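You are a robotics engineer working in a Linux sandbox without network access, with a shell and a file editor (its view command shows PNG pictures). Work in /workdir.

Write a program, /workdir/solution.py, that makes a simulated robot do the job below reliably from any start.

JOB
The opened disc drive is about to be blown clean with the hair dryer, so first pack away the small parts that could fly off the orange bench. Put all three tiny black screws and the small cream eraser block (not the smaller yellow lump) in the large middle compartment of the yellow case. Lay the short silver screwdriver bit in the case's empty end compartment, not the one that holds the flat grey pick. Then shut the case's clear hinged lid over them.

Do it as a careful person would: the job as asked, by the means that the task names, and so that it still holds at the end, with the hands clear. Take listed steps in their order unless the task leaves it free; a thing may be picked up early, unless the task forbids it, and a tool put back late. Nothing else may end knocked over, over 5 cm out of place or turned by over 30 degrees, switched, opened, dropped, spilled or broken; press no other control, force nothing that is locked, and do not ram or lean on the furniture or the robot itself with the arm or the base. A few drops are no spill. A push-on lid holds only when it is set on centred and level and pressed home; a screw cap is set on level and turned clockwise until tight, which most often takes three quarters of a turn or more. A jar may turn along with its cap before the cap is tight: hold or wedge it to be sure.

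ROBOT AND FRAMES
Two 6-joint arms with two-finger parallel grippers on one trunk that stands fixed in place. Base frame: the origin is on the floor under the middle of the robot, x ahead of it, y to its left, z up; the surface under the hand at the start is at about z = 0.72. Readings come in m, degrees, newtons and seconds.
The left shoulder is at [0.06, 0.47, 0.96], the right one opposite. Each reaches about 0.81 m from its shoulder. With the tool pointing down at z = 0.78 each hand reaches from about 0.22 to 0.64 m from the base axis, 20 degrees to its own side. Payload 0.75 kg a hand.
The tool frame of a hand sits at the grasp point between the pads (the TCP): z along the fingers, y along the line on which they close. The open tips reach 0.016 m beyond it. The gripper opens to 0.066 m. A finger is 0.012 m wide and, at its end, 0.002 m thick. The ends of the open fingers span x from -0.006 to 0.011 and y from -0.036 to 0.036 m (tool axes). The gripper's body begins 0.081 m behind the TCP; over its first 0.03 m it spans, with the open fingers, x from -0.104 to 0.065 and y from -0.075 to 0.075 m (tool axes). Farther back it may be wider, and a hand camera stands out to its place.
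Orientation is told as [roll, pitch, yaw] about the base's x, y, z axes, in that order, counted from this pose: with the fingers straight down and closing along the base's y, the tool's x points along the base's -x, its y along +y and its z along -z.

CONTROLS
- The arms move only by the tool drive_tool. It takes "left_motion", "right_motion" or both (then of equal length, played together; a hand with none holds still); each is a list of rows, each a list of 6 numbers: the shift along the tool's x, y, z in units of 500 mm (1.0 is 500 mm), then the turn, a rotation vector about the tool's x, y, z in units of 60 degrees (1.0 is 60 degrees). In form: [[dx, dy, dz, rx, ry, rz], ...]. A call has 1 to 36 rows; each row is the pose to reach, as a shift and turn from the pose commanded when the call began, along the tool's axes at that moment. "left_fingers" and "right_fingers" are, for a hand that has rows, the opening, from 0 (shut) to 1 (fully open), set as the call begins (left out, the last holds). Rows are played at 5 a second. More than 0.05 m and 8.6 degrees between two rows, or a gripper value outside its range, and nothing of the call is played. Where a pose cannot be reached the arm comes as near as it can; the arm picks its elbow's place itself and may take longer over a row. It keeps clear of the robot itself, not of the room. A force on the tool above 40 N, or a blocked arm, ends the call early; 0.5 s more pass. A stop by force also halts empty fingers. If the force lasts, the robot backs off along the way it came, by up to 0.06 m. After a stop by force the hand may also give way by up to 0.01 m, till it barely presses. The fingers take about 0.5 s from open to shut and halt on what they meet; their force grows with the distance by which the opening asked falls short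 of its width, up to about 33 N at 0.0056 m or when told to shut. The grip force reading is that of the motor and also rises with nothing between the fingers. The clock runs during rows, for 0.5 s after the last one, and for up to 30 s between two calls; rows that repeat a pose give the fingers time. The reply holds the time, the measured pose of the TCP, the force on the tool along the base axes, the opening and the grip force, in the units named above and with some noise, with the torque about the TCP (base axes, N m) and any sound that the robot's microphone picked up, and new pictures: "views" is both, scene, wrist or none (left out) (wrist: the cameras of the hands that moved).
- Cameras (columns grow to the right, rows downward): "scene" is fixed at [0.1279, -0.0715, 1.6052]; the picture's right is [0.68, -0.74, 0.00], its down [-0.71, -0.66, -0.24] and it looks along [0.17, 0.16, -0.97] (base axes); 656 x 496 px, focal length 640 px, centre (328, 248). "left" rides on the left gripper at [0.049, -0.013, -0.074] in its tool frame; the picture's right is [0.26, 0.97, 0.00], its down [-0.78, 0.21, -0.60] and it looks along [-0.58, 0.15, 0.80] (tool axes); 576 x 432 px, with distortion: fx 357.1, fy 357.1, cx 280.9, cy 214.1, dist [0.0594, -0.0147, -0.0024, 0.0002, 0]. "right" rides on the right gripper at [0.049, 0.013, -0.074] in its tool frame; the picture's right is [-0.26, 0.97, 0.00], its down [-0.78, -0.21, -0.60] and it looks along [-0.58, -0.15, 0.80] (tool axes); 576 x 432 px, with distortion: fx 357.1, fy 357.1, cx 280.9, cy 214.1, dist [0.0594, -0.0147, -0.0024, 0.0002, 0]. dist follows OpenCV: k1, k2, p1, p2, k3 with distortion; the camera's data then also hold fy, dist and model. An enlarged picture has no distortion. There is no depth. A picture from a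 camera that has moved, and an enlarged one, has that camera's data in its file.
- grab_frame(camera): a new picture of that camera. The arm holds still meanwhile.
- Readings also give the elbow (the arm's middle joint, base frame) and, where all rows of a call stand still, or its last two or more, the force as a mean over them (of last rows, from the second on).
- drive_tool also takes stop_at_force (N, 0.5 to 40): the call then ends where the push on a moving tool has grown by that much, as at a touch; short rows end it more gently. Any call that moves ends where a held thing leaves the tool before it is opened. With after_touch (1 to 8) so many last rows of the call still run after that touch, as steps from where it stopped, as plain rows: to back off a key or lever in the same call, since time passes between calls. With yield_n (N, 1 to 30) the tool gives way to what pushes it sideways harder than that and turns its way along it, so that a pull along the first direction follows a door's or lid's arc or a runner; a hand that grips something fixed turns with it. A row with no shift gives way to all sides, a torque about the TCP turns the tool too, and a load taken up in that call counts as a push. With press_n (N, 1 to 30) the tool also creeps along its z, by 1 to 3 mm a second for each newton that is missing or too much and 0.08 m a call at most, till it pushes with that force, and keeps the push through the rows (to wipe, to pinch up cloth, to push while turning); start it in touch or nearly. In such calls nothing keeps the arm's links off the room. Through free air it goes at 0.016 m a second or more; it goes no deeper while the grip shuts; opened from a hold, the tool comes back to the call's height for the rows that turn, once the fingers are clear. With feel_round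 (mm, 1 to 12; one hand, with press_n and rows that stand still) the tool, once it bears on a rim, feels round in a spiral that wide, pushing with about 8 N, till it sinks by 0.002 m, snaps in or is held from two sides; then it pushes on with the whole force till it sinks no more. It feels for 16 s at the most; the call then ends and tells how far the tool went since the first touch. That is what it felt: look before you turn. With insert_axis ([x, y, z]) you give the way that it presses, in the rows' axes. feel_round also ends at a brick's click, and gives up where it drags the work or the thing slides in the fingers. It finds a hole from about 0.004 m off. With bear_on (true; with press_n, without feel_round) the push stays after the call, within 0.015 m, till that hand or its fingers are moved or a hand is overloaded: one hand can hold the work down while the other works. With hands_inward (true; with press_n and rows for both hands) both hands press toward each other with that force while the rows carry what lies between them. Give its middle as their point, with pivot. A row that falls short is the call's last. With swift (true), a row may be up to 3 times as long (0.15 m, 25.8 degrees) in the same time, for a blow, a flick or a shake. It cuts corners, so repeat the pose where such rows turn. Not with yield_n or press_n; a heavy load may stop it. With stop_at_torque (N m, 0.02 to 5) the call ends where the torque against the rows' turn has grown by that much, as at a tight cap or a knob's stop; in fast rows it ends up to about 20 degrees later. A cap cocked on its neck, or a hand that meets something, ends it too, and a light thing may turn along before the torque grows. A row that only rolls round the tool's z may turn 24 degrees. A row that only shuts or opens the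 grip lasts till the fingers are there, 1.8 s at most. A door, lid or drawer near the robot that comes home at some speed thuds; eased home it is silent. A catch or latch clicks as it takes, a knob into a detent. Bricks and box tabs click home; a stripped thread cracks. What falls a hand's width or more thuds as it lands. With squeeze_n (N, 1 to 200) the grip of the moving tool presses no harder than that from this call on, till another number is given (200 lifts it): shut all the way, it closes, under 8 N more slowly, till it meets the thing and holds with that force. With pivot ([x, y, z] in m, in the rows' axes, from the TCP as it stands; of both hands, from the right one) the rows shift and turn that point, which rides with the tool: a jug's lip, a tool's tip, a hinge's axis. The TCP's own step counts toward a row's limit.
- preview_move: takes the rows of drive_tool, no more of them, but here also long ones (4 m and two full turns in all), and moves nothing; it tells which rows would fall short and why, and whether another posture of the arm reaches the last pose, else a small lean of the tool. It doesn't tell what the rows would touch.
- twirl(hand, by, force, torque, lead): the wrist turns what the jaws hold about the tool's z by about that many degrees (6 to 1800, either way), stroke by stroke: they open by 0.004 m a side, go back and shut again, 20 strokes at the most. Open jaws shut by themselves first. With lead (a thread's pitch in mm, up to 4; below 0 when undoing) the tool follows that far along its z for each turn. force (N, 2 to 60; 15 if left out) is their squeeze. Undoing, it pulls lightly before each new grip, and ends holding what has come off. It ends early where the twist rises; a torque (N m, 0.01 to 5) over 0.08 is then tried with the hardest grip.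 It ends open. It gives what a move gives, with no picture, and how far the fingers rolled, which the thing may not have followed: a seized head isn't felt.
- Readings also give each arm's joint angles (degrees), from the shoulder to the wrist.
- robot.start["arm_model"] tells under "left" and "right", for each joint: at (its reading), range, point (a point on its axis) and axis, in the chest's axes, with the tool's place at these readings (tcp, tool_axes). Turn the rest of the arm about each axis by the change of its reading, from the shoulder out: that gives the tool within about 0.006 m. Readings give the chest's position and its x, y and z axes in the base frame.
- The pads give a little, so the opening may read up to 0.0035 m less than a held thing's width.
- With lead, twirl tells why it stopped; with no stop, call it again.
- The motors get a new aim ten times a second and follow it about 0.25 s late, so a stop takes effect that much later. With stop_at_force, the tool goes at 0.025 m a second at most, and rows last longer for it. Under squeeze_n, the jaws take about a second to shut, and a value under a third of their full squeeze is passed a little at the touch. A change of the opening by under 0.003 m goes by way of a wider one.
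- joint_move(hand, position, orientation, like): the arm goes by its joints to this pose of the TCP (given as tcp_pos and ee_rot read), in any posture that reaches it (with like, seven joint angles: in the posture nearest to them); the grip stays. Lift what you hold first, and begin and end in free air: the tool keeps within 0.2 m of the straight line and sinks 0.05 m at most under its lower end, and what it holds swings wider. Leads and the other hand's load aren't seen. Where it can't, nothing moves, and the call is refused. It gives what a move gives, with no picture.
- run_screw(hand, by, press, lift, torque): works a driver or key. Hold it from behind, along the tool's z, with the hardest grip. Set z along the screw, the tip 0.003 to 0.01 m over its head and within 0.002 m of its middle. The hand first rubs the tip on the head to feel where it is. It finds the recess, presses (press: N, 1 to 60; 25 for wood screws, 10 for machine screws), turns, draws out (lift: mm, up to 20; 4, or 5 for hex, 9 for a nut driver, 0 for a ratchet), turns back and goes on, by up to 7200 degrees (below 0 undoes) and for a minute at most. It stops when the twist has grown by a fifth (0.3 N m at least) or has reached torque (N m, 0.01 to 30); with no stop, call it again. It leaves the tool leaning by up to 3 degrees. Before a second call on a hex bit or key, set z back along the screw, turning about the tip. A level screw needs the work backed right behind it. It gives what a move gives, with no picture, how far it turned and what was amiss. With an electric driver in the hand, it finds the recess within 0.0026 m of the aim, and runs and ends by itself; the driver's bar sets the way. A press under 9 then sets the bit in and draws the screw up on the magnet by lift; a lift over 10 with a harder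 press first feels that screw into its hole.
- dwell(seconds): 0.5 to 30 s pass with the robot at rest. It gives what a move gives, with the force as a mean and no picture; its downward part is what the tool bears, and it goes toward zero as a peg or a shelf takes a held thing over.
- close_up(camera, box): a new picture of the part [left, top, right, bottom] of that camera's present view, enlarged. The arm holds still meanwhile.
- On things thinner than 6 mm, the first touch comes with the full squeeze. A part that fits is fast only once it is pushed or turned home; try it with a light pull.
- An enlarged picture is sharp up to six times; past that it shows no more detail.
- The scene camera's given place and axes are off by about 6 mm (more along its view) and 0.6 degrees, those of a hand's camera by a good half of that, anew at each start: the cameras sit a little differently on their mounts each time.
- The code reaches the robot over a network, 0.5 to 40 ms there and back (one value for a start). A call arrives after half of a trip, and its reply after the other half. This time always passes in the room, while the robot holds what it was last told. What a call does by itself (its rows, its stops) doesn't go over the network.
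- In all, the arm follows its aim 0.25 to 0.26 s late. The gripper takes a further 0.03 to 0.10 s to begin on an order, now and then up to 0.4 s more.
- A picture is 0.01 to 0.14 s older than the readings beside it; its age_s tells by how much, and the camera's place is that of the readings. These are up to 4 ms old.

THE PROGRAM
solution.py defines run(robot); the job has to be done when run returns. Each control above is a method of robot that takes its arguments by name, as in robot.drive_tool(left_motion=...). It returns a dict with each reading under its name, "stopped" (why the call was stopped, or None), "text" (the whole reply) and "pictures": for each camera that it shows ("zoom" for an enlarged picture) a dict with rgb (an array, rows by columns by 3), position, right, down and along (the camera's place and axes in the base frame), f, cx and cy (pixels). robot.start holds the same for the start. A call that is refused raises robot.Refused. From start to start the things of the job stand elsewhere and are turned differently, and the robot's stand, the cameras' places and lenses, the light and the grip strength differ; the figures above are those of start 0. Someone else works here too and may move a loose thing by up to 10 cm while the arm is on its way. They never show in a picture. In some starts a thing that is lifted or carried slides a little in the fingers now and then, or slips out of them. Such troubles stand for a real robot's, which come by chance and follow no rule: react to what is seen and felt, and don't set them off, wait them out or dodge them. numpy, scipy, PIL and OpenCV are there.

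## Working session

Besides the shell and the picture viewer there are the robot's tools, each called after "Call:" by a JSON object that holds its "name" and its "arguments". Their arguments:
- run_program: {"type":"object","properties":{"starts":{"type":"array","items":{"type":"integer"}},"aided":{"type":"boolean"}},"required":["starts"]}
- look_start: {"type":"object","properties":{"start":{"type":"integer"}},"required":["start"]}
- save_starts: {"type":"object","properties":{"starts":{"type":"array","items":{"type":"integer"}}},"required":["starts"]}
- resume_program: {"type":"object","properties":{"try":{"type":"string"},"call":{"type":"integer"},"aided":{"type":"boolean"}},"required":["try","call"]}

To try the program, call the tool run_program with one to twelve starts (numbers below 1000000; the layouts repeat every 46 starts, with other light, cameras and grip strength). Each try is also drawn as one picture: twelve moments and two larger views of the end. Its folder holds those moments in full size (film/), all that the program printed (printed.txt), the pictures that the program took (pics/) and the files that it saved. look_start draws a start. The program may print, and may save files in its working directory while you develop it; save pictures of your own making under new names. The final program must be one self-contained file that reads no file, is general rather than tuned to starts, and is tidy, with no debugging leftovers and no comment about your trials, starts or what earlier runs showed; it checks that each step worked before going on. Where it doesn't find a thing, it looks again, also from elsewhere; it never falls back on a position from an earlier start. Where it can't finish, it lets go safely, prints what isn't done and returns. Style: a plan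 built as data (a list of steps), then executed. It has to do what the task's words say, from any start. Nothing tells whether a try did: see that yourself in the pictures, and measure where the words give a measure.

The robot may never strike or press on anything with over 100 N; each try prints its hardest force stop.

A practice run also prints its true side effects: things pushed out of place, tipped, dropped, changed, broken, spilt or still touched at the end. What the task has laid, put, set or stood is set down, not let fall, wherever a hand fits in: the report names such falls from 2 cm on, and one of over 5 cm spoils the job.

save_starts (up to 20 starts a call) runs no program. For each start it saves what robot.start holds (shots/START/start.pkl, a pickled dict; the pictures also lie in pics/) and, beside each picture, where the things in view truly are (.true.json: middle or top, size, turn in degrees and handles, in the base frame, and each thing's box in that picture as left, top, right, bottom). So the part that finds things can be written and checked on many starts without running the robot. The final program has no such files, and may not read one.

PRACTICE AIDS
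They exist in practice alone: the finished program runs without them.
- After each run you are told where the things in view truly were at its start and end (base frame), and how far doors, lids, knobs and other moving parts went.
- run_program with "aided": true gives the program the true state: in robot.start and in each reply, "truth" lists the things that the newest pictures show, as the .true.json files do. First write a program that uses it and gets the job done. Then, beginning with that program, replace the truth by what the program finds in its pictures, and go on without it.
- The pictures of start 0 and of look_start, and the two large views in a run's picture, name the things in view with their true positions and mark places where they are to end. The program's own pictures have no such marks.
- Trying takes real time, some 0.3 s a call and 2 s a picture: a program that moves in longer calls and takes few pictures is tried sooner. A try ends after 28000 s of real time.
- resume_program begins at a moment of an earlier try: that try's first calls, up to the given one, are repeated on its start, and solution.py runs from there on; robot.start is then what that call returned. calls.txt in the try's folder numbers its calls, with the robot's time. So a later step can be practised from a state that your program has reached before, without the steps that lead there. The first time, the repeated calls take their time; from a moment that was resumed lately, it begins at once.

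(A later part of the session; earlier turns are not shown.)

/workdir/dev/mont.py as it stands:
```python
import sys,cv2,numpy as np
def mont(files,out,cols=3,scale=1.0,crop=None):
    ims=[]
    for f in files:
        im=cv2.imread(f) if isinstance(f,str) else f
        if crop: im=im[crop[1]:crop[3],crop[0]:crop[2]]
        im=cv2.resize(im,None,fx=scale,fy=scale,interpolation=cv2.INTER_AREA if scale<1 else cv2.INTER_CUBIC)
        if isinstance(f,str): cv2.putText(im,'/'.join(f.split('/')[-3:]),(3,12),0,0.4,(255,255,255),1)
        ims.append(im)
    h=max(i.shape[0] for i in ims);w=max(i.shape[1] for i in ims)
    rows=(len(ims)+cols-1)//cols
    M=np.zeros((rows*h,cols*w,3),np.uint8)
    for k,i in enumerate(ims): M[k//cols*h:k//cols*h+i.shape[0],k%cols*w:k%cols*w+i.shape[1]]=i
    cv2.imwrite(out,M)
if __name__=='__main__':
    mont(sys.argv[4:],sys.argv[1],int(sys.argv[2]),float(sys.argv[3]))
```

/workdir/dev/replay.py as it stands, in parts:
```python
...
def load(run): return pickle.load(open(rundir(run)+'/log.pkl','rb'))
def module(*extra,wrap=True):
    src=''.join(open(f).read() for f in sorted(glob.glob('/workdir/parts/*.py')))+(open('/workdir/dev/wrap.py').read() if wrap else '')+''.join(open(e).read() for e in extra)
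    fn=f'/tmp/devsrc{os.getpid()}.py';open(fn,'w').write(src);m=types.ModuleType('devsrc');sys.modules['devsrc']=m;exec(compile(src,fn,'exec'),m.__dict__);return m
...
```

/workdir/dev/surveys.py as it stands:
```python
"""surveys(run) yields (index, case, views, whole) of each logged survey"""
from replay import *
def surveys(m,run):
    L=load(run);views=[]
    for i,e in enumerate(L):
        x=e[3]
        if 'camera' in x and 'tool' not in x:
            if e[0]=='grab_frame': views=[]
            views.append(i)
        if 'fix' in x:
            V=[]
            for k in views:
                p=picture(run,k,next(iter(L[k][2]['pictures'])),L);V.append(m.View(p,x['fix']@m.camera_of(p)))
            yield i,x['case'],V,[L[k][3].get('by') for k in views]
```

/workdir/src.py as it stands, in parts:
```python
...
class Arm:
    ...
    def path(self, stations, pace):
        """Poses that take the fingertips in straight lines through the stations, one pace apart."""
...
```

```bash
cd /workdir; cat parts/60_grips.py; cat parts/10_base.py; cat dev/build.sh
```

```text
# ---------------------------------------------------------------- choosing poses and routes

TRAVEL_HEIGHT = 135 * MM
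CARRY_HEIGHT = 32 * MM
HOVER = 40 * MM
GRASP_ROOM = 11 * MM
RELEASE_ROOM = 3.5 * MM
# A standing screw is taken by its shank, just over its flat head: met higher up it tips over, and pinched at the
# head's rim it shoots off.
SHANK_HOLD = 2.1 * MM
SHANK_WIDTH, HEAD_WIDTH = 2 * MM, 4 * MM


@dataclass(eq=False)
class Grip:
    """A way to hold a part: the angle from its length to the fingers' width, and the hand's lean.

    The surface is how much higher than expected the fingers have felt the bench.
    """
    arm: Arm
    part: Part
    across: float
    pitch: float
    roll: float
    surface: float = 0.0

    @property
    def width(self):
        crosswise = self.part.kind is ERASER and abs(np.cos(np.ravel(self.across)[0])) < 0.7
        return self.part.kind.length if crosswise else self.part.kind.width

    @property
    def rotation(self):
        return hand_rotation(self.part.yaw + self.across, self.pitch, self.roll)

    @property
    def least_height(self):
        return resting_height(self.rotation, self.width + GRASP_ROOM)

    @property
    def height(self):
        """How far over the part's underside the fingers take it; they cannot feel a screw while they rub the bench."""
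        if self.part.kind is not SCREW:
            return self.least_height
        return np.maximum(self.least_height + MM, SHANK_HOLD * self.part.upright)

    @property
    def centre(self):
        """Where the fingers aim; a lying screw is so low that it has to be nearer to their lower corner."""
        edge = self.rotation[..., 0]
        lying = self.part.kind is SCREW and not self.part.upright
        return self.part.centre + lying * edge * [1, 1, 0] * np.clip(7 * edge[..., 2:], -2.8, 2.8) * MM

    def touching(self):
        """The pose in which the open fingers stand on the bench on both sides of the part."""
        return pose_round(self.centre, self.rotation, self.least_height)

    def holding(self):
        return pose_round(self.centre, self.rotation, self.height + self.surface)


def hand_rotation(yaw, pitch, roll):
    return turn(2, yaw) @ turn(0, roll) @ turn(1, pitch) @ DOWN


def leanings(yaws):
    """Yaw, pitch and roll of all hand orientations to try, and how awkward each is."""
    yaw, pitch, roll = (values.ravel() for values in
                        np.meshgrid(yaws, np.arange(-50, 41, 5) * DEG, np.arange(-20, 21, 5) * DEG))
    return yaw, pitch, roll, ((pitch - 3 * DEG) / (22 * DEG)) ** 2 + (roll / (9 * DEG)) ** 2


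def backed_off(frames, distance):
    return shifted(frames, -frames[..., :3, 2] * np.asarray(distance)[..., None])


def raised(frames, height, along_tool=False):
    """The poses with the fingertips at least at that height over the bench."""
    rise = np.maximum(BENCH_Z + height - tip_of(frames)[..., 2], 0)
    return backed_off(frames, rise / -frames[..., 2, 2]) if along_tool else shifted(frames, UP * rise[..., None])


def bite_offset(rotation):
    """Where along the fingers' ends a part is taken: toward their lower corner."""
    return -5 * MM * rotation[..., 2, 0]


def resting_height(rotation, gap):
    """How far that place lies over the lowest corner of the fingers."""
    return ((5.5 * MM - np.abs(bite_offset(rotation))) * np.abs(rotation[..., 2, 0])
            + (gap / 2 + MM) * np.abs(rotation[..., 2, 1]))


def pose_round(centre, rotation, height):
    """Poses with the fingers round a part, at a height over its underside."""
    bite = centre + np.multiply.outer(height - PART_HEIGHT / 2, UP)
    return pose_for_tip(bite - rotation[..., 0] * bite_offset(rotation)[..., None], rotation)


def pose_costs(arm, room, stations, gap, costs, wanted):
    """Costs of pose sequences with tight reach and tight room added; infinite where they fail or come too dear."""
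    slack = arm.slack(stations).min(axis=0)
    elbow, spin = arm.joints_for(stations[0])[:, [2, 5]].T
    costs = costs + (45 * DEG / (elbow - 10 * DEG)) ** 2 + (spin / (160 * DEG)) ** 4
    costs = np.where(slack > 0, costs + 2 * np.maximum(1 - slack / (7 * DEG), 0) ** 2, np.inf)
    total = np.full(len(costs), np.inf)
    for batch in np.array_split(np.argsort(costs), len(costs) // 60 + 1):
        if not costs[batch[0]] < total.min() + 1:
            break
        free = room.clearance(stations[:, batch], gap).min(axis=0)
        tightness = 4 * np.maximum(1 - free / wanted, 0) ** 2 + 20 * (free < 0)
        total[batch] = np.where(free > -wanted / 2, costs[batch] + tightness, np.inf)
    return total


def plan_releases(grip, room, spot):
    """Poses that lay a held part on a spot of the case's floor, best first, and their costs."""
    kind = grip.part.kind
    target = room.case @ pose([spot[0] * MM, spot[1] * MM, FLOOR + PART_HEIGHT / 2], turn(2, spot[2] * DEG))
    turns = np.arange(0, 360, 15 if kind is SCREW else 180) * DEG
    yaw, pitch, roll, costs = leanings(yaw_of(target) + grip.across + turns)
    tilt = np.hypot(pitch - grip.pitch, roll - grip.roll)
    costs = costs + (tilt / ((40 if kind is SCREW else 15) * DEG)) ** 2
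    drops = np.arange(2, 14, 1.5)[:, None] * MM
    frames = pose_round(target[:3, 3], hand_rotation(yaw, pitch, roll), grip.height + drops).reshape(-1, 4, 4)
    costs = np.where(drops > np.sin(tilt) * kind.length / 2 + MM, costs + drops / (3 * MM), np.inf).ravel()
    stations = np.array([frames, raised(frames, CARRY_HEIGHT), raised(frames, TRAVEL_HEIGHT)])
    costs = pose_costs(grip.arm, room, stations, grip.width + RELEASE_ROOM, costs, 2 * MM)
    order = np.argsort(costs)[:np.isfinite(costs).sum()]
    return frames[order], costs[order]


def plan_grip(arms, room, part, spot, tried):
    """The best grip with which one arm can both take the part and lay it on the spot."""
    options = []
    for arm, first in itertools.product(arms, (0, np.pi / 2) if part.kind is ERASER else (0,)):
        *angles, costs = leanings(first + np.arange(0, 360, 15 if part.kind is SCREW else 180) * DEG)
        grips = Grip(arm, part, *angles)
        frames = grips.touching()
        # Leaning toward its camera, the hand sees the part at a flat angle.
        costs = costs + (np.minimum(grips.pitch + 10 * DEG, 0) / (14 * DEG)) ** 2
        if part.kind is SCREW:
            costs = costs + (grips.least_height / MM) ** 2
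            if not part.upright:
                costs = 2 * costs + 8 * np.sin(grips.across) ** 2
        for frame in tried:
            costs = costs + 3 * (frames[:, :3, 0] @ frame[:3, 0] > 0.7)
        stations = np.array([frames, backed_off(frames, 0.4 * HOVER), raised(frames, TRAVEL_HEIGHT, True)])
        costs = pose_costs(arm, room, stations, grips.width + GRASP_ROOM, costs, 5 * MM)
        costs += first / 3 + 4 * norm(part.centre - arm.shoulder)
        for k in np.argsort(costs)[:1 if part.kind is SCREW else 8]:
            if np.isfinite(costs[k]):
                grip = Grip(arm, part, *(angle[k] for angle in angles))
                options += [(costs[k] + cost, grip) for cost in plan_releases(grip, room, spot)[1][:1]]
    if not options:
        raise Trouble(f"no arm can take the {part.kind.name} where it lies")
    return min(options, key=lambda option: option[0])[1]


def behind_lid(case, angle, rotations, distance):
    """Poses of the shut hand at a distance from the back of the lid, with the fingertips near its free edge."""
    lid, contact = lid_frame(case, angle), np.array([0, 62 * MM, 2 * MM + distance])
    points = (hand_points(0) - TIP) @ np.swapaxes(lid[:3, :3].T @ rotations, -1, -2)
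    over_lid = (points[..., 1] + contact[1] < LID_BLOCK[1, 1]) & (np.abs(points[..., 0]) < LID_BLOCK[1, 0])
    overlap = np.where(over_lid, -points[..., 2], 0).max(axis=-1)
    return pose_for_tip(carry(lid, contact) + overlap[:, None] * lid[:3, 2], rotations)


def plan_lid_push(arms, room):
    """The arm that swings the lid shut most easily, and its poses from behind the lid down to the rim."""
    yaw, pitch, roll, costs = leanings(yaw_of(room.case) + np.arange(0, 360, 15) * DEG)
    rotations = hand_rotation(yaw, pitch, roll)
    arcs = np.array([behind_lid(room.case, room.lid_angle, rotations, 16 * MM)]
                    + [behind_lid(room.case, angle, rotations, 0) for angle in np.linspace(room.lid_angle, 0, 12)])
    approach, pressed = np.array([arcs[0], raised(arcs[0], TRAVEL_HEIGHT)]), shifted(arcs[-1:], -UP * 15 * MM)
    costs = np.array([pose_costs(arm, room, approach, 0, np.where(
        arm.slack(np.vstack([arcs, pressed])).min(axis=0) > DEG, costs, np.inf), 6 * MM) for arm in arms])
    if not np.isfinite(costs.min()):
        raise Trouble("no arm can get behind the lid")
    side, best = np.unravel_index(costs.argmin(), costs.shape)
    return arms[side], arcs[:, best]


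def choose_route(arm, room, routes, gap):
    """The first of the routes with ample room, or else the roomiest one; None if all are blocked."""
    best_spare, best = -np.inf, None
    for route in routes:
        if arm.slack(np.array(route)).min() < -3 * DEG:
            continue
        frames = arm.path(route, 8 * MM)
        if arm.slack(frames).min() < -3 * DEG:
            continue
        tips = tip_of(frames)
        from_start = norm(tips - arm.tip())
        free = room.clearance(frames, gap)
        spare = (free - np.minimum(np.minimum(from_start, norm(tips - tips[-1])) / 4, 9 * MM)).min()
        if spare >= 0:
            return route
        if spare > best_spare and (free[from_start > 20 * MM] > -MM).all():
            best_spare, best = spare, route
    return best


def leaned_into_reach(arm, frame):
    """The pose, with the fingers pointing as far outward as the arm needs to get their tips there."""
    tip = tip_of(frame)
    axis = unit(np.cross(tip - arm.shoulder, UP))
    leans = Rotation.from_rotvec(np.arange(0, 31, 3)[:, None] * DEG * axis).as_matrix()
    frames = pose_for_tip(tip, leans @ frame[:3, :3])
    return frames[np.argmax(arm.slack(frames) > 2 * DEG)]


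def high_routes(arm, goal):
    """Ways for an empty hand over everything on the bench: straight ones, then ones that follow the joints."""
    firsts, lasts = ([raised(frame, TRAVEL_HEIGHT, along) for along in (False, True)] for frame in (arm.tool(), goal))
    firsts.append(leaned_into_reach(arm, firsts[0]))
    for straight, first, last in itertools.product((True, False), firsts, lasts):
        between = np.linspace(arm.joints_for(first), arm.joints_for(last), 2 if straight else 4)[1:-1]
        yield [first, *raised(arm.tool_at(between), TRAVEL_HEIGHT), last, goal]


def low_routes(arm, case, goal):
    """Ways close over the bench and round the lid, so that a part that slips cannot fall far.

    Those that come in straight from the case's front go first, as they cross no other compartment.
    """
    detours = [[]]
    for x, front, back in itertools.product((-160, -110, 100), (55, 10), (-120, -180)):
        corners = [(0, back), (x, back), (x, front)]
        detours += [corners[k:] for k in range(3) if corners[k:] not in detours]
    first, last = arm.joints(), arm.joints_for(goal)
    for entry in ([(carry(invert(case), tip_of(goal))[0] / MM, 55)], []):
        lines = [np.array([arm.tip(), *(carry(case, [x * MM, y * MM, CARRY_HEIGHT]) for x, y in detour + entry),
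                           tip_of(goal)]) for detour in detours]
        for line in sorted(lines, key=lambda points: norm(np.diff(points, axis=0)).sum()):
            covered = np.cumsum(norm(np.diff(line[:-1], axis=0)))[:, None]
            turned = arm.tool_at(first + covered / covered[-1:] * (last - first))
            yield [leaned_into_reach(arm, frame) for frame in pose_for_tip(line[1:-1], turned[:, :3, :3])] + [goal]


def viewpoints(arm, target):
    """Poses from which the hand camera sees a point between the open fingers, and the ways toward the camera."""
    yaw, pitch, roll, _ = leanings(np.arange(0, 360, 15) * DEG)
    rotations = hand_rotation(yaw, pitch, roll)
    toward = -rotations @ arm.mount[:3, 2]
    to_tip = rotations @ (TIP - arm.mount[:3, 3])
    distance = (BENCH_Z + TRAVEL_HEIGHT - target[2] - to_tip[:, 2]) / np.maximum(toward[:, 2], 0.1)
    frames = pose_for_tip(target + toward * distance[:, None] + to_tip, rotations)
    usable = ((toward[:, 2] > 0.68) & (arm.slack(frames) > 14 * DEG) & (np.hypot(pitch, roll) < 33 * DEG)
              & (tip_of(frames)[:, 0] > TRUNK_BLOCK[1, 0] + 60 * MM)
              & (np.abs(backed_off(frames, HAND_LENGTH)[:, 1, 3]) < 0.38))
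    return frames[usable], toward[usable]


def spread_out(features, first, count):
    """Indices of rows that lie far from each other."""
    chosen = [first]
    while len(chosen) < count:
        chosen.append(int(np.min([norm(features - features[k]) for k in chosen], axis=0).argmax()))
    return chosen


"""Pack the screws, the eraser and the bit into the yellow case and shut its lid.

The scene camera maps the bench. Each arm calibrates its joints and its camera
on the rim of the case, and every grasp and release is then aimed with the hand
camera. The steps of the job are listed in PLAN at the end of the file.
"""
import itertools
from collections import Counter
from contextlib import suppress
from dataclasses import dataclass, replace
from typing import Callable

import cv2
import numpy as np
from scipy import ndimage
from scipy.optimize import least_squares
from scipy.spatial.transform import Rotation

MM = 0.001
DEG = np.pi / 180
BENCH_Z = 0.72
UP = np.array([0.0, 0.0, 1.0])


class Trouble(Exception):
    """A step did not work."""


# ---------------------------------------------------------------- geometry

def pose(position=(0, 0, 0), rotation=np.eye(3)):
    position = np.asarray(position, float)
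    frames = np.zeros(np.broadcast_shapes(position.shape[:-1], rotation.shape[:-2]) + (4, 4))
    frames[..., :3, :3], frames[..., :3, 3], frames[..., 3, 3] = rotation, position, 1
    return frames


def turn(axis, angle):
    """Rotation matrices about the x (0), y (1) or z (2) axis."""
    a, b = (axis + 1) % 3, (axis + 2) % 3
    matrix = np.zeros(np.shape(angle) + (3, 3))
    matrix[..., axis, axis] = 1
    matrix[..., a, a] = matrix[..., b, b] = np.cos(angle)
    matrix[..., b, a], matrix[..., a, b] = np.sin(angle), -np.sin(angle)
    return matrix


def nudge(six):
    """The pose made of a shift and a rotation vector."""
    return pose(six[:3], cv2.Rodrigues(np.asarray(six[3:], float))[0])


def invert(frame):
    return np.linalg.inv(frame)


def carry(frame, points):
    """Points given in a frame, in the frame's parent."""
    return np.asarray(points) @ frame[:3, :3].T + frame[:3, 3]


def shifted(frame, shift):
    return pose(frame[..., :3, 3] + shift, frame[..., :3, :3])


def on_bench(xy, yaw=0.0):
    return pose([xy[0], xy[1], BENCH_Z], turn(2, yaw))


def yaw_of(frame):
    return np.arctan2(frame[1, 0], frame[0, 0])


def norm(vectors):
    return np.linalg.norm(vectors, axis=-1)


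def unit(vectors):
    return vectors / norm(vectors)[..., None]


def wrap(angle, period=2 * np.pi):
    return (angle + period / 2) % period - period / 2


def square_round(centre, half):
    return centre + np.array(list(itertools.product((-half, half), (-half, half), (0,))))


def plane_grid(half_x, half_y, step, z):
    """Points of a level plane; columns run along x and rows along y."""
    x, y = np.meshgrid(*(np.arange(-round(h / step), round(h / step) + 1) * step for h in (half_x, half_y)))
    return np.stack([x, y, np.full_like(x, z)], axis=-1)


# ---------------------------------------------------------------- the hand's shape (tool frame)

FULL_GAP = 66 * MM
# Any smaller opening is taken as an order to shut.
LEAST_GAP = 1.35 * MM
TIP = np.array([3, 0, 16]) * MM
# Sections of a finger in mm: z, least x, greatest x, inner and outer face beyond half the gap.
FINGER_SECTIONS = np.array([[16, -2.5, 8.5, 0, 1.5], [-20, -16, 18, 3, 19], [-35, -22, 24, 5, 25],
                            [-48, -27, 32, 6, 28], [-78, -18, 24, 7, 28]]) * MM
# Corners of the rail, the hand camera, the camera bracket and the wrist.
HAND_BLOCKS = np.array([[[-20, -75, -105], [24, 75, -79]], [[24, -26, -97], [65, 26, -73]],
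                        [[-112, -25, -140], [-35, 25, -98]], [[-36, -36, -220], [36, 36, -105]]]) * MM


def finger_section(z):
    return [np.interp(-z, -FINGER_SECTIONS[:, 0], column) for column in FINGER_SECTIONS.T[1:]]


def finger_points(gap, side):
    heights = TIP[2] - np.array([0, 3, 6, 9, 12, 15, 18, 23, 29, 36, 43, 51, 58, 64, 72, 80, 88]) * MM
    low, high, inner, outer = finger_section(heights)
    lines = [*itertools.product((low, high), (inner, outer)), ((low + high) / 2, outer)]
    return np.vstack([np.c_[x, side * (gap / 2 + y), heights] for x, y in lines])


def block_points(corners, spacing):
    """Points along the edges of a box."""
    axes = [np.linspace(a, b, 2 + int((b - a) / spacing)) for a, b in zip(*corners)]
    points = np.array(list(itertools.product(*axes)))
    return points[((points == corners[0]) | (points == corners[1])).sum(axis=1) >= 2]


def block_distance(points, corners):
    beyond = np.maximum(corners[0] - points, points - corners[1])
    return norm(np.maximum(beyond, 0)) + np.minimum(beyond.max(axis=-1), 0)


BODY_POINTS = np.vstack([block_points(block, 16 * MM) for block in HAND_BLOCKS])


def hand_points(gap):
    return np.vstack([finger_points(gap, 1), finger_points(gap, -1), BODY_POINTS])


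def hand_distance(points, gap):
    """How far points lie from the hand; the fingers and the space between them count as one solid."""
    low, high, _, outer = finger_section(points[..., 2])
    corners = [(low, -gap / 2 - outer, FINGER_SECTIONS[-1, 0]), (high, gap / 2 + outer, TIP[2])]
    fingers = [np.stack(np.broadcast_arrays(*corner), axis=-1) for corner in corners]
    return np.min([block_distance(points, block) for block in (fingers, *HAND_BLOCKS)], axis=0)


def tip_of(frames):
    return frames[..., :3, :3] @ TIP + frames[..., :3, 3]


def pose_for_tip(tip, rotation):
    return pose(tip - rotation @ TIP, rotation)


# ---------------------------------------------------------------- pictures

def camera_of(picture):
    axes = np.array([picture["right"], picture["down"], picture["along"]]).T
    return pose(picture["position"], Rotation.from_matrix(axes).as_matrix())


class View:
    """A picture without distortion and the place of its camera."""

    def __init__(self, picture, camera):
        self.rgb = np.asarray(picture["rgb"], np.float32)
        self.focal, self.centre = picture["f"], np.array([picture["cx"], picture["cy"]])
        self.camera = camera
        self.clear = np.ones(self.rgb.shape[:2], np.uint8)

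    def project(self, points):
        local = carry(invert(self.camera), points)
        return local[..., :2] / np.maximum(local[..., 2:], MM) * self.focal + self.centre

    def rays(self, pixels):
        """Directions of pixels in the camera's own frame."""
        flat = (np.asarray(pixels, float) - self.centre) / self.focal
        return np.concatenate([flat, np.ones_like(flat[..., :1])], axis=-1)

    def ground(self, pixels, z):
        return hit_level(self.camera, self.rays(pixels), z)

    def pixel_size(self, point):
        return carry(invert(self.camera), point)[2] / self.focal

    def sample(self, points):
        """Colours at a grid of points, and which of the points are in clear view."""
        pixels = np.clip(self.project(points), -99, 9999).astype(np.float32)
        return (cv2.remap(self.rgb, pixels, None, cv2.INTER_LINEAR, borderMode=cv2.BORDER_REPLICATE),
                cv2.remap(self.clear, pixels, None, cv2.INTER_NEAREST) > 0)

    def hide_fingers(self, tool, gap):
        for side in (1, -1):
            sections = finger_points(gap, side).reshape(5, -1, 3)
            for k in range(sections.shape[1] - 1):
                pixels = self.project(carry(tool, sections[:, k:k + 2].reshape(-1, 3)))
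                cv2.fillConvexPoly(self.clear, cv2.convexHull(pixels.astype(np.int32)), 0)


def hit_level(camera, rays, z):
    """Where rays of a camera meet the level plane at height z."""
    directions = rays @ camera[:3, :3].T
    return camera[:3, 3] + directions * (z - camera[2, 3]) / np.minimum(directions[..., 2:], -1e-3)


def zoom_box(view, points, least=0):
    """The part of a whole view that holds the points, in the view's own proportions."""
    size = np.array(view.rgb.shape[1::-1])
    pixels = np.clip(view.project(points), 0, size)
    low, high = pixels.min(axis=0), pixels.max(axis=0)
    span = size * np.clip(((high - low) / size).max(), max(least, 1 / 6), 1)
    corner = np.clip((low + high - span) / 2, 0, size - span)
    return [int(v) for v in np.r_[corner, corner + span]]


def channels(rgb, blur):
    return cv2.split(cv2.GaussianBlur(rgb, (0, 0), blur))


def is_yellow(red, green, blue):
    return (green - blue > 0.52 * (red - blue)) & (red - blue > 0.5 * red) & (red > 60) & (green < 1.1 * red)


cd /workdir; cat parts/*.py > src.py
if [ "$1" = final ]; then cp src.py solution.py; else cat src.py dev/wrap.py $1 > solution.py; fi
```

```bash
cd /workdir; cat dev/g21.py; cat dev/wrap.py; cat dev/t_g21.py; cat dev/t_g21c.py; diff dev/parts_055/50_arm.py parts/50_arm.py; diff dev/parts_055/70_job.py parts/70_job.py; diff dev/parts_055/60_grips.py parts/60_grips.py
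```

```text
import sys
FORCE = [None]
_leanings = leanings
def leanings(yaws):
    yaw, pitch, roll, costs = _leanings(yaws)
    if FORCE[0] is not None and sys._getframe(1).f_code.co_name == 'plan_grip':
        costs = costs + 100 * (np.abs(pitch - FORCE[0] * DEG) > DEG)
    return yaw, pitch, roll, costs
def trial(robot):
    job = Job(robot); job.survey(); job.calibrate('left'); job.calibrate('right')
    rng = np.random.default_rng(int(abs(job.room.case[0, 3]) * 1e6))
    part = None; used = []; lying = toppled = 0
    for n in range(130):
        if len(LOG) > CALLS: break
        try:
            if part is None or n % 8 == 0:
                if n: job.survey()
                ps = sorted((p for p in job.loose(SCREW) if p.doubt < .5 and not p.in_case and not any(norm(p.centre - u) < 8 * MM for u in used)), key=lambda p: p.centre[1])
                if not ps: break
                part = ps[n // 8 % len(ps)]
            job.tried = job.tried[-1:] if rng.random() < .5 else []
            FORCE[0] = None if len(LOG) < CALLS * .55 else int(rng.choice([-45, -35, -25, 25, 35]))
            try: grip = job.approach(part, SCREW.spots[0])
            except Trouble: job.missed += [part] * 2 * (FORCE[0] is None); raise
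            arm = grip.arm; part = grip.part
            if not part.upright:
                lying += 1
            job.straddle(grip)
            k = len(LOG) - 1; why = ''; after = None
            rd = lambda: (round(arm.read('finger_gap') / MM, 1), round(arm.read('finger_force'), 1))
            try:
                arm.nip(grip.holding(), SHANK_WIDTH if part.upright else HEAD_WIDTH)
                if n % 4 == 3 or arm.read('finger_gap') > 2.3 * MM or not part.upright:
                    here = arm.tool(); arm.glide([backed_off(here, 12 * MM)], 6 * MM); after = rd(); arm.glide([here], 3 * MM)
            except Trouble as t: why = 'left' if 'held' in str(t) else 'nothing' if 'nothing' in str(t) else str(t)[-80:]
            ok = not why and arm.holds_something()
            seq = [(round(e[1][arm.side + '_fingers'] * 66, 2), round(e[2][arm.side + '_finger_gap'] / MM, 1), round(e[2][arm.side + '_finger_force'], 1)) for e in LOG[k + 1:] if 'squeeze_n' in e[1]]
            if not ok: arm.look(square_round(part.centre, 25 * MM))
            say('TRY', repr(dict(k=k, ok=bool(ok), up=part.upright, pitch=round(grip.pitch / DEG), roll=round(grip.roll / DEG), xy=(part.centre[:2] / MM).round(1).tolist(), side=arm.side, seq=seq, why=why, after=after)))
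            if ok and part.upright and n % 8 == 5 and toppled < 2 and n > 8 * (1 + 2 * toppled):
                toppled += 1; arm.glide([shifted(arm.tool(), UP * 3 * MM)], 3 * MM)
                f = arm.tool(); arm.glide([pose_for_tip(tip_of(f) + UP * 4 * MM, f[:3, :3] @ turn(1, (45 if grip.pitch > 0 else -40) * DEG))], 3 * MM); ok = False
            arm.let_go()
            arm.glide([backed_off(grip.holding(), HOVER)], 10 * MM)
            if not ok: part = None
        except Trouble:
            part = None
            for a in job.arms.values():
                with suppress(Trouble): a.let_go()
CALLS = 1700


# ================= dev wrapper
import pickle, sys, time, traceback, functools
np.set_printoptions(precision=2, suppress=True, linewidth=200)
LOG = []
TXT = open('dev.txt', 'w') if __name__ != 'devsrc' else sys.stdout
def say(*a):
    print(len(LOG) - 1, *a, file=TXT); TXT.flush()
def strip(r):
    r = dict(r); r['pictures'] = {c: {k: v for k, v in p.items() if k != 'rgb'} for c, p in r.get('pictures', {}).items()}; return r
class Recorder:
    def __init__(s, robot):
        s._r = robot; s.start = robot.start; s.Refused = robot.Refused; LOG.append(['start', {}, strip(robot.start), {}])
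    def __getattr__(s, name):
        def f(**kw):
            r = getattr(s._r, name)(**kw); LOG.append([name, kw, strip(r), {}])
            ex = [l for l in r['text'].split('\n') if not l.startswith(('left_', 'right_', 'chest', 'clock', 'left joints', 'right joints', 'truth', 'taken', 'stops so far')) and 'times; it has' not in l]
            if ex or r['stopped']: say('   !!', r['stopped'], ex)
            return r
        return f
def hook(owner, name, after):
    f = owner[name] if isinstance(owner, dict) else getattr(owner, name)
    @functools.wraps(f)
    def g(*a, **k):
        t = time.process_time(); r = f(*a, **k); g.dt = time.process_time() - t
        try: after(r, *a, **k)
        except Exception: say('hook', name, traceback.format_exc())
        return r
    if isinstance(owner, dict): owner[name] = g
    else: setattr(owner, name, g)
G = globals()
def _look(r, arm, pts, *a, **k): LOG[-1][3].update(camera=r[0].camera, tool=arm.tool_at(r[1]), gap=arm.read('finger_gap'), joints=r[1], by=sys._getframe(2).f_code.co_name, side=arm.side, points=pts, case=JOB[0].room.case if JOB and JOB[0].room else None)
hook(Arm, 'look', _look)
hook(Job, 'scene_view', lambda r, j, *a, **k: LOG[-1][3].update(camera=r.camera, by=sys._getframe(2).f_code.co_name))
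JOB = []; FS = []
hook(G, 'fit_screw', lambda r, *a: FS.append(r[1]))
hook(Job, '__init__', lambda r, j, *a: JOB.append(j))
hook(Arm, 'follow', lambda r, arm, path, gap=None, learning=.4: LOG[-1][3].update(side=arm.side, path=np.array(path), aim=arm.aim, q=arm.joints(), ways=arm.ways, tip=arm.tip(), lead=arm.lead.copy(), press=not learning, err=(arm.tip() - tip_of(arm.tool_at(path[-1]))) / MM, by=sys._getframe(2).f_code.co_name + '/' + sys._getframe(3).f_code.co_name))
def _cal(n, arm, case, shots):
    e = arm.errors; say('cal', arm.side, e[:6] / DEG, e[6:9] / MM, e[9:12] / DEG, e[12:] / MM, n, [(len(s.seen[0]), round(float(np.sqrt(np.mean(s.misses(arm, case, e) ** 2))), 2)) for s in shots]); LOG[-1][3].update(errors=e)
hook(G, 'refine_errors', _cal)
def _pp(j, p): return p.kind.name[0] + ('+' if p.packed else '?' if p.in_case else '') + '(%d,%d|%.2f)' % (*((carry(invert(j.room.case), p.centre) if p.in_case else p.centre)[:2] / MM), p.doubt)
def _sur(r, j):
    say('survey', j.room.case[:2, 3] / MM, round(yaw_of(j.room.case) / DEG, 1), 'lid', round(j.room.lid_angle / DEG), *[_pp(j, p) for p in j.parts]); LOG[-1][3].update(case=j.room.case, fix=j.scene_fix)
hook(Job, 'survey', _sur)
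hook(Job, 'look_from_hand', lambda r, j, arm, f, t: say('  handlook', arm.side, t[:2] / MM, *[_pp(j, p) for p in j.parts]))
hook(Job, 'find_again', lambda r, j, arm, p: (say('  seen', p.kind.name, (r.centre - p.centre)[:2] / MM, round(wrap(r.yaw - p.yaw, np.pi) / DEG, 1), 'up' if r.upright else '', round(FS[-1], 2) if p.kind is SCREW else ''), LOG[-1][3].update(kind=p.kind.name, centre=r.centre, yaw=r.yaw)))
hook(Job, 'sight_case', lambda r, j, arm: say('  case off', (invert(j.room.case) @ r)[:3, 3] / MM, round(yaw_of(invert(j.room.case) @ r) / DEG, 1)))
hook(Job, 'check_hold', lambda r, j, g: say('  holds', g.arm.read('finger_gap'), 'z', round((g.arm.tip()[2] - BENCH_Z) / MM)))
hook(Arm, 'feel_down', lambda r, arm, f, *a, **k: say('  touch', (arm.tip() - tip_of(f)) / MM))
def _glide(r, arm, st, pace):
    if pace < 10 * MM: c = invert(JOB[0].room.case); say('  glide', carry(c, tip_of(st[-1])) / MM, 'err', c[:3, :3] @ (arm.tip() - tip_of(st[-1])) / MM)
hook(Arm, 'glide', _glide)
hook(G, 'plan_grip', lambda g, arms, room, p, *a: say('grip', p.kind.name, p.centre[:2] / MM, g.arm.side, np.array([g.across, g.pitch, g.roll]) / DEG, 't', round(plan_grip.dt, 1)))
hook(G, 'plan_lid_push', lambda r, arms, room: say('lid', r[0].side, (invert(room.case) @ r[1][0])[:3, [0, 2]].T.ravel(), 't', round(plan_lid_push.dt, 1)))
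hook(Trouble, '__init__', lambda r, t, msg: say('TROUBLE', msg))
PLAN = [Step(s.what, getattr(Job, s.action.__name__), s.arguments, s.tries) for s in PLAN]
_run = G.get('run')
def run(robot):
    try:
        (G.get('trial') or _run)(Recorder(robot))
    except Exception:
        say(traceback.format_exc()); print(traceback.format_exc()[-400:])
    finally:
        if __name__ != 'devsrc': pickle.dump(LOG, open('log.pkl', 'wb'))
import glob,collections,numpy as np,sys
R=[]
for f in sorted(glob.glob('runs/%s_*/dev.txt'%sys.argv[1])):
    lines=open(f).read().split('\n')
    for i,l in enumerate(lines):
        if ' TRY ' in l:
            d=eval(l.split(' TRY ',1)[1],{'np':np}); d['run']=f.split('/')[1][-3:]; R.append(d)
            if not d['ok']:
                import re
                s=next((x for x in lines[i:] if ' survey ' in x),'')
                P=np.array([[int(a),int(b)] for a,b in re.findall(r's\((-?\d+),(-?\d+)',s)]).reshape(-1,2)
                d['moved']=round(np.linalg.norm(P-d['xy'],axis=1).min()) if len(P) else None
for up in (True,False):
  for name,sel in (('flat',lambda d:abs(d['pitch'])<=15),('pitched',lambda d:abs(d['pitch'])>15)):
    r=[d for d in R if d['up']==up and sel(d)]
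    if not r: continue
    ok=[d for d in r if d['ok']]
    print('up' if up else 'lying',name,len(r),'fail',len(r)-len(ok),'tries',np.percentile([len(d['seq']) for d in ok] or [0],[0,25,50,75,95,100]),'gap',np.histogram([d['seq'][-1][1] for d in ok],[0,1.6,2.3,3,3.6,4.3,9])[0],'force',np.histogram([d['seq'][-1][2] for d in ok],[0,1.5,2,3,4,8,40])[0],'after',np.histogram([d['after'][1] for d in r if d['after']],[0,.36,.6,.9,1.2,2,40])[0])
for d in R:
    if not d['ok']: print(d['run'],d['k'],'up' if d['up'] else 'ly',d['pitch'],d['roll'],len(d['seq']),d['seq'][-3:],d['why'][:20],d['after'],'moved',d['moved'])
import sys;sys.path.insert(0,'/workdir/dev')
from replay import *
import collections
for run in sorted(glob.glob('runs/%s_*'%sys.argv[1])):
    L=load(os.path.abspath(run)); out=[]
    for l in open(run+'/dev.txt'):
        if ' TRY ' in l:
            d=eval(l.split(' TRY ',1)[1],{'np':np}); e=int(l.split()[0]); s=d['side']
            n=sum('settle' in str(x[3].get('by')) for x in L[d['k']:e])
            Z=[x[2][s+'_tcp_pos'][2]*1000 for x in L[d['k']:e+1] if 'squeeze_n' in x[1]]
            out.append(f"{np.hypot(d['xy'][0]-60,abs(d['xy'][1]-(470 if s=='left' else -470))):.0f},{d['pitch']}:{n}/{len(Z)}/{Z[-1]-Z[0]:.1f}")
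    print(run[-3:],' '.join(out))
11a12,14
> SQUEEZE = 16
> # How much wider than a tiny thing the fingers are told to stop, one time after the other.
> NIP_STEPS = np.interp(range(36), (0, 3, 8, 20, 35), (3.5, 1.2, 0, -0.5, -2.5)) * MM
86c89
<         self.aim, self.gap = self.joints(), self.read("finger_gap")
---
>         self.aim, self.gap, self.gripping = self.joints(), self.read("finger_gap"), False
215,216c218,220
<     def nip(self, pressing):
<         """Close lightly on a thin thing, which would take the full squeeze if the fingers were told to shut on it.
---
>     def clasp(self):
>         self.gripping = True
>         self.set_fingers(0, 6, pressing=True, squeeze_n=SQUEEZE)
218c222,226
<         Where they stop depends on how far they come, so several runs are tried until they feel the thing.
---
>     def nip(self, frame, width):
>         """Close lightly on a tiny thing, which the full squeeze could shoot off.
> 
>         Whatever stops the fingers well short of the opening asked gets the full squeeze, and they miss each opening
>         by up to a millimetre. So they go for ever narrower ones, which also centres the thing, until they feel it.
220,224c228,232
<         for gap in np.array([0, 12, 6, 17, 9, 13.5, 7.5, 18.5, 10.5]) * MM:
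<             if gap:
<                 self.set_fingers(gap, 2, pressing=True)
<             self.set_fingers(LEAST_GAP, 5, pressing or gap > 0, squeeze_n=200)
<             if self.read("finger_force") > 1.2:
---
>         self.gripping = True
>         for gap in np.maximum(width + NIP_STEPS, LEAST_GAP):
>             self.settle(frame)
>             self.set_fingers(gap, 2, squeeze_n=200)
>             if self.read("finger_force") > 1.05:
227a236
>             self.set_fingers(gap + 6 * MM, 1)
232c241,242
<         if self.gap <= LEAST_GAP:
---
>         if self.gripping:
>             self.gripping = False
236c246
<         return self.gap <= LEAST_GAP and self.read("finger_gap") > 0.5 * MM and self.read("finger_force") > 0.5
---
>         return self.gripping and self.read("finger_gap") > 0.5 * MM and self.read("finger_force") > 0.35
6d5
< SQUEEZE = 16
206c205
<         """Feel for the surface on both sides of the part and bring the open fingers to the height of the grip."""
---
>         """Feel with the open fingers for the surface on both sides of the part."""
214,215d212
<         if grip.part.upright:
<             arm.settle(grip.holding())
224c221
<             arm.nip(pressing=not part.upright)
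---
>             arm.nip(grip.holding(), SHANK_WIDTH if part.upright else HEAD_WIDTH)
226c223
<             arm.set_fingers(0, 6, pressing=True, squeeze_n=SQUEEZE)
---
>             arm.clasp()
10a11
> SHANK_WIDTH, HEAD_WIDTH = 2 * MM, 4 * MM
41,42c42,52
<         """How far over the part's underside the fingers take it."""
<         return np.maximum(self.least_height + MM, SHANK_HOLD) if self.part.upright else self.least_height
---
>         """How far over the part's underside the fingers take it; they cannot feel a screw while they rub the bench."""
>         if self.part.kind is not SCREW:
>             return self.least_height
>         return np.maximum(self.least_height + MM, SHANK_HOLD * self.part.upright)
> 
>     @property
>     def centre(self):
>         """Where the fingers aim; a lying screw is so low that it has to be nearer to their lower corner."""
>         edge = self.rotation[..., 0]
>         lying = self.part.kind is SCREW and not self.part.upright
>         return self.part.centre + lying * edge * [1, 1, 0] * np.clip(7 * edge[..., 2:], -2.8, 2.8) * MM
46c56
<         return pose_round(self.part.centre, self.rotation, self.least_height)
---
>         return pose_round(self.centre, self.rotation, self.least_height)
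49c59
<         return pose_round(self.part.centre, self.rotation, self.height + self.surface)
---
>         return pose_round(self.centre, self.rotation, self.height + self.surface)
```

```bash
cd /workdir; ls runs | tail -20; cat dev/end.py; cat dev/t_whole.py
```

```text
053_start140
053_start143
053_start146
053_start147
053_start149
054_start147
055_start124
055_start129
055_start143
056_start129
056_start139
056_start140
056_start143
056_start146
056_start147
057_start117
057_start131
057_start139
057_start143
057_start149
"""end.py glob [cols]: the case in the last two surveys (before and after the lid)"""
import sys;sys.path.insert(0,'/workdir/dev')
from replay import *
from surveys import surveys
from mont import mont
m=module();ims=[]
for run in sorted(glob.glob('/workdir/runs/'+sys.argv[1])):
    V=[(i,case,views[1]) for i,case,views,by in surveys(m,run)]
    for i,case,v in (V[-2:] if os.environ.get('BOTH') else V[-2:-1]):
        im=np.ascontiguousarray(v.sample(m.carry(case,m.plane_grid(.072,.045,.0004,.0065)))[0][::-1,:,::-1].astype(np.uint8))
        cv2.putText(im,f'{os.path.basename(run)} {i}',(3,12),0,.45,(255,255,255));ims.append(im)
mont(ims,'/workdir/view/a.png',int(sys.argv[2]) if sys.argv[2:] else 4,1);print(len(ims))
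"""all grasps on screws in whole runs"""
import sys;sys.path.insert(0,'/workdir/dev')
from replay import *
import re
np.set_printoptions(precision=1,suppress=True,linewidth=200)
m=module()
def table(pats):
  R=[]
  for run in sorted(sum((glob.glob('/workdir/runs/'+a) for a in pats),[])):
    if not os.path.exists(run+'/log.pkl'): continue
    L=load(run);T=open(run+'/dev.txt').read().split('\n');kind=None
    for n,l in enumerate(T):
        w=l.split()
        if len(w)<2: continue
        if w[1]=='grip': kind=w[2];side='left' if 'left' in l else 'right';ang=[float(a) for a in re.findall(r'\[(.*?)\]',l)[1].split()]
        if w[1]=='seen': up=' up ' in l;c=L[int(w[0])][3]['centre'];si=int(w[0])
        if w[1]=='touch' and kind=='screw':
            kind=None;i=int(w[0]);k=next((k for k in range(i+1,min(i+12,len(L))) if 'squeeze_n' in L[k][1]),None)
            if k is None: continue
            e=next(j for j in range(k+1,len(L)+1) if j==len(L) or side+'_fingers' not in L[j][1] or L[j][3].get('by'))
            P=lambda j:np.array(L[j-(L[j][0]!='drive_tool')][2][side+'_tcp_pos'])*1e3
            seq=[(round(L[j][2][side+'_finger_gap']*1e3,1),round(L[j][2][side+'_finger_force'])) for j in range(k,e) if 'squeeze_n' in L[j][1]]
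            nxt=next((t for t in T[n+1:] if 'holds' in t or 'TROUBLE' in t or 'TRY' in t),'')
            ok='holds' in nxt or "'ok': True" in nxt;moved=None
            if not ok:
                sv=next((t for t in T[n+1:] if ' survey ' in t),'')
                ps=[np.array([float(a),float(b)]) for a,b in re.findall(r' s\((-?\d+),(-?\d+)\|',sv)]
                before=next((t for t in T[n::-1] if ' survey ' in t),'')
                qs=[np.array([float(a),float(b)]) for a,b in re.findall(r' s\((-?\d+),(-?\d+)\|',before)]
                qs=[q for q in qs if m.norm(q-c[:2]*1e3)>6]
                moved=min([p-c[:2]*1e3 for p in ps if all(m.norm(p-q)>3 for q in qs)]+[np.array([999,0])],key=m.norm)
            Rm=L[si][3]['tool'][:3,:3]
            tip=next(L[j][3]['tip'] for j in range(k-1,0,-1) if 'tip' in L[j][3]);hx=m.unit(Rm[:,0]*[1,1,0]);hy=np.cross(hx,m.UP)
            d=(c-tip)*1e3
            if moved is not None: moved=np.array([moved@hx[:2],moved@hy[:2]]).round()
            R.append(dict(run=os.path.basename(run).replace('_start','/'),k=k,side=side[0],up=up,pitch=ang[1],roll=ang[2],n=k-1-i,rise=round(P(k-1)[2]-P(i)[2],1),rise1=round(P(k)[2]-P(i)[2],1),z=round((tip[2]-.72)*1e3,1),press=round(L[i][3]['err'][2],1),sunk=round(P(i-1)[2]-P(i)[2],1),off=np.array([d@hx,d@hy]),seq=seq,ok=ok,moved=moved,hx=hx[:2].round(1),reach=round(m.norm(c[:2]-[.06,.47*(1 if side=='left' else -1)])*1e3)))
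  return R
if __name__=='__main__':
    R=table(sys.argv[1:]);print(len(R),sum(r['up'] for r in R))
    for r in R:
        if not r['ok']: print(*[f'{k}={v}' if k not in('run','side') else v for k,v in r.items() if k!='ok'])
    U=[r for r in R if r['up'] and abs(r['pitch'])<=15]
    for c in ('rise','rise1','z'):
        Z=np.array([(r[c],r['ok']) for r in U]);print(c,[f'{a:.1f}:{int((Z[k,1]<.5).sum())}/{int(k.sum())}' for a in np.arange(-2,9,.5) if (k:=(Z[:,0]>=a)&(Z[:,0]<a+.5)).any()])
```

```bash
cd /workdir; cat dev/replay.py; cat > dev/t_creep.py <<'EOF'
import sys;sys.path.insert(0,'/workdir/dev')
from replay import *
np.set_printoptions(precision=2,suppress=True,linewidth=220)
m=module()
for run in sorted(glob.glob('runs/%s_*'%sys.argv[1])):
    L=load(os.path.abspath(run)); n=0
    for l in open(run+'/dev.txt'):
        if ' TRY ' in l:
            d=eval(l.split(' TRY ',1)[1],{'np':np}); e=int(l.split()[0]); s=d['side']
            idx=[i for i in range(d['k'],e+1) if 'squeeze_n' in L[i][1]]
            n+=1
            if len(idx)<6 or n%9: continue
            Z=np.array([L[i][2][s+'_tcp_pos'][2]*1000 for i in [idx[0]-1]+idx])
            Q=np.array([L[i][2][s+'_joint angles'] for i in [idx[0]-1]+idx])
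            T=np.array([L[i][2]['clock'] for i in [idx[0]-1]+idx])
            f=next(L[j][3] for j in range(idx[0],0,-1) if 'lead' in L[j][3])
            print(run[-3:],s[0],round(np.hypot(d['xy'][0]-60,abs(d['xy'][1]-(470 if s=='left' else -470)))),d['pitch'],'dz',(Z[1:]-Z[0]).round(1)[:12],'dq',(Q[-1]-Q[0])[[0,1,3,4,5,6]],'t',round(T[-1]-T[0]),'lead',(f['lead']/m.DEG)[:3])
EOF
python dev/t_creep.py 056
```

```text
"""load(run) -> log with pictures; module(extra) -> program namespace with dev hooks; Replay(run) -> robot feeding logged replies"""
import pickle,glob,cv2,numpy as np,types,sys,os
def rundir(run): return sorted(glob.glob(f'/workdir/runs/{run}'))[0] if not run.startswith('/') else run
def picture(run,i,c,L):
    p=dict(L[i][2]['pictures'][c]);p['rgb']=cv2.imread(picfile(run,i,c,L))[...,::-1].copy();return p
def picfile(run,i,c,L): return sorted(glob.glob(f'{rundir(run)}/pics/*_{c}.png'),key=lambda f:int(os.path.basename(f).split('_')[0]))[sum(c in e[2]['pictures'] for e in L[:i])]
def load(run): return pickle.load(open(rundir(run)+'/log.pkl','rb'))
def module(*extra,wrap=True):
    src=''.join(open(f).read() for f in sorted(glob.glob('/workdir/parts/*.py')))+(open('/workdir/dev/wrap.py').read() if wrap else '')+''.join(open(e).read() for e in extra)
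    fn=f'/tmp/devsrc{os.getpid()}.py';open(fn,'w').write(src);m=types.ModuleType('devsrc');sys.modules['devsrc']=m;exec(compile(src,fn,'exec'),m.__dict__);return m
class End(BaseException): pass
class Replay:
    class Refused(Exception): pass
    def __init__(s,run,until=None):
        s.run=run;s.L=load(run);s.i=0;s.until=until or len(s.L)-1;s.start=s.reply(0)
    def reply(s,i):
        r=dict(s.L[i][2]);r['pictures']={c:picture(s.run,i,c,s.L) for c in r['pictures']};return r
    def __getattr__(s,name):
        def f(**kw):
            s.i+=1
            if s.i>s.until or s.L[s.i][0]!=name: raise End(s.i,name)
            return s.reply(s.i)
        return f
def view(m,run,i,L):
    c=next(iter(L[i][2]['pictures']));x=L[i][3];v=m.View(picture(run,i,c,L),x['camera'])
    if 'tool' in x: v.hide_fingers(x['tool'],x['gap'])
    return v
129 r 670 -25 dz [-0.1  0.   0.5  0.5  0.6  0.8  1.2  1.6  2.2] dq [-0.1 -0.2  0.   0.4 -0.1 -0.5] t 18 lead [-0.05 -0.51  0.46]
129 l 512 0 dz [ 0.   0.3  0.3  0.3  0.4  0.4 -0.6 -0.7] dq [-0.1 -0.1  0.2  0.  -0.2  0.1] t 16 lead [ 0.22 -0.41  0.4 ]
129 r 486 -25 dz [0.2 0.4 0.1 0.5 1.1 0.9 0.7 0.9 1.1 1.3] dq [ 0.  -0.1 -0.1  0.   0.1  0. ] t 19 lead [-0.07 -0.23 -0.01]
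139 r 622 -15 dz [-0.3  0.   0.5  0.9  0.9  1.   1.   0.9  0.8  1.2  1.2  1.1] dq [-0.1 -0.1  0.  -0.1  0.2  0. ] t 26 lead [-0.07 -0.53  0.58]
139 l 447 0 dz [0.1 0.2 0.4 0.5 0.6 0.7 0.8 1.  0.9] dq [ 0.  -0.1 -0.1 -0.1  0.   0. ] t 17 lead [-0.01 -0.22  0.21]
139 r 628 -35 dz [ 0.1  0.3  0.2 -0.6  1.   1.1  1.1  0.5  1.3  0.9  1.   1. ] dq [ 0.1 -0.2  0.3  0.1 -0.4  0.4] t 28 lead [-0.09 -0.45  0.19]
139 l 446 25 dz [0.2 0.4 0.5 0.7 0.2 0.4 1.  1.  0.9 1.2] dq [ 0.  -0.2  0.1  0.6  0.  -0.8] t 21 lead [ 0.04 -0.28  0.09]
140 l 458 25 dz [ 0.3 -0.4 -0.8 -0.9 -1.1 -0.6 -0.7 -0.9 -0.6 -1. ] dq [ 0.   0.   0.  -0.6 -0.4  0.5] t 22 lead [-0.06 -0.4   0.31]
140 l 425 0 dz [0.1 0.2 0.3 0.4 0.6 0.7 0.7 0.8 0.9 1.1 1.1 1.2] dq [-0.1  0.1 -0.4  0.2  0.6 -0.1] t 29 lead [ 0.06 -0.65  0.35]
140 r 644 -25 dz [0.1 1.  1.1 0.9 2.1 2.6 2.3 2.6 2.6 2.7] dq [-0.1 -0.2 -0.3  0.1  0.3 -0.2] t 20 lead [-0.02 -0.76  0.84]
140 l 459 25 dz [ 0.3  0.2  0.2  0.  -0.1 -0.3 -0.7 -0.4 -0.7 -0.4 -0.7 -0.9] dq [ 0.1  0.  -0.1 -1.  -0.3  0.9] t 29 lead [-0.17 -0.44  0.21]
143 l 531 0 dz [ 0.1 -0.4 -0.3 -0.1 -0.1  0.  -0.1  0.   0.   0.1  0.1  0.2] dq [ 0.1 -0.2  0.3  0.1 -0.2 -0.1] t 28 lead [ 0.14 -0.26  0.37]
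143 l 572 -5 dz [-0.6 -0.6 -1.1 -0.7 -0.4 -0.6] dq [ 0.1 -0.1  0.5 -0.3 -0.4  0.3] t 11 lead [ 0.11 -0.46  0.51]
143 r 650 -45 dz [0.  0.3 1.2 1.  1.6 0.9 1.9 1.9] dq [ 0.  -0.1 -0.2  0.2  0.1 -0.4] t 16 lead [ 0.13 -0.45  0.32]
143 l 536 -45 dz [ 0.2  0.  -0.1 -0.4  0.1 -0.3  0.4 -0.2 -0.4  0.1 -0.1  0. ] dq [0.  0.  0.  0.2 0.  0. ] t 24 lead [-0.25 -0.42 -0.2 ]
146 l 566 -5 dz [ 0.  -1.1  0.6  1.   1.4  1.7  1.7  1.9] dq [ 0.  -0.1 -0.1 -0.1  0.2  0. ] t 16 lead [-0.07 -0.5   0.47]
146 l 430 0 dz [ 0.  -0.1 -0.1  0.   0.1  0.2  0.4  0.4  0.4  0.4  0.5] dq [ 0.1 -0.2  0.3  0.3  0.  -0.2] t 22 lead [ 0.04 -0.45  0.48]
146 r 532 -25 dz [0.1 0.2 0.4 0.8 1.4 1.4 1.5 1.6 1.9 2.  2.2 2.2] dq [ 0.  -0.2 -0.1 -0.2  0.   0. ] t 26 lead [ 0.05 -0.55  0.21]
146 r 665 25 dz [-0.6 -0.6 -0.5 -0.3 -0.2 -0.2 -0.2 -0.1  0.   0.1  0.   0.1] dq [ 0.1 -0.2  0.3  0.1 -0.3 -0.1] t 27 lead [ 0.02 -0.43  0.2 ]
147 r 497 0 dz [0.2 0.5 0.9 1.1 1.2 1.3 1.5 1.5 1.6 1.6 1.8] dq [-0.1  0.  -0.3  0.1  0.2 -0.1] t 21 lead [ 0.01 -0.1   0.11]
147 l 418 0 dz [-0.1  0.3  0.2  0.2  0.2  0.2  0.2  0.2  0.2  0.2] dq [ 0.   0.  -0.1  0.   0.1  0. ] t 21 lead [ 0.02 -0.46  0.17]
147 r 584 25 dz [-0.1  0.2  0.5  0.6  0.7  0.9  0.7  1.   1.6  0.9  1.2] dq [ 0.1 -0.2  0.  -0.3  0.1  0.2] t 22 lead [ 0.04 -0.56  0.48]
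147 r 497 25 dz [0.4 0.8 0.6 0.8 1.  1.4 1.6 1.6 1.9 1.8 2.  2. ] dq [-0.1 -0.1 -0.1  0.   0.3 -0.1] t 24 lead [-0.07 -0.33  0.15]
```

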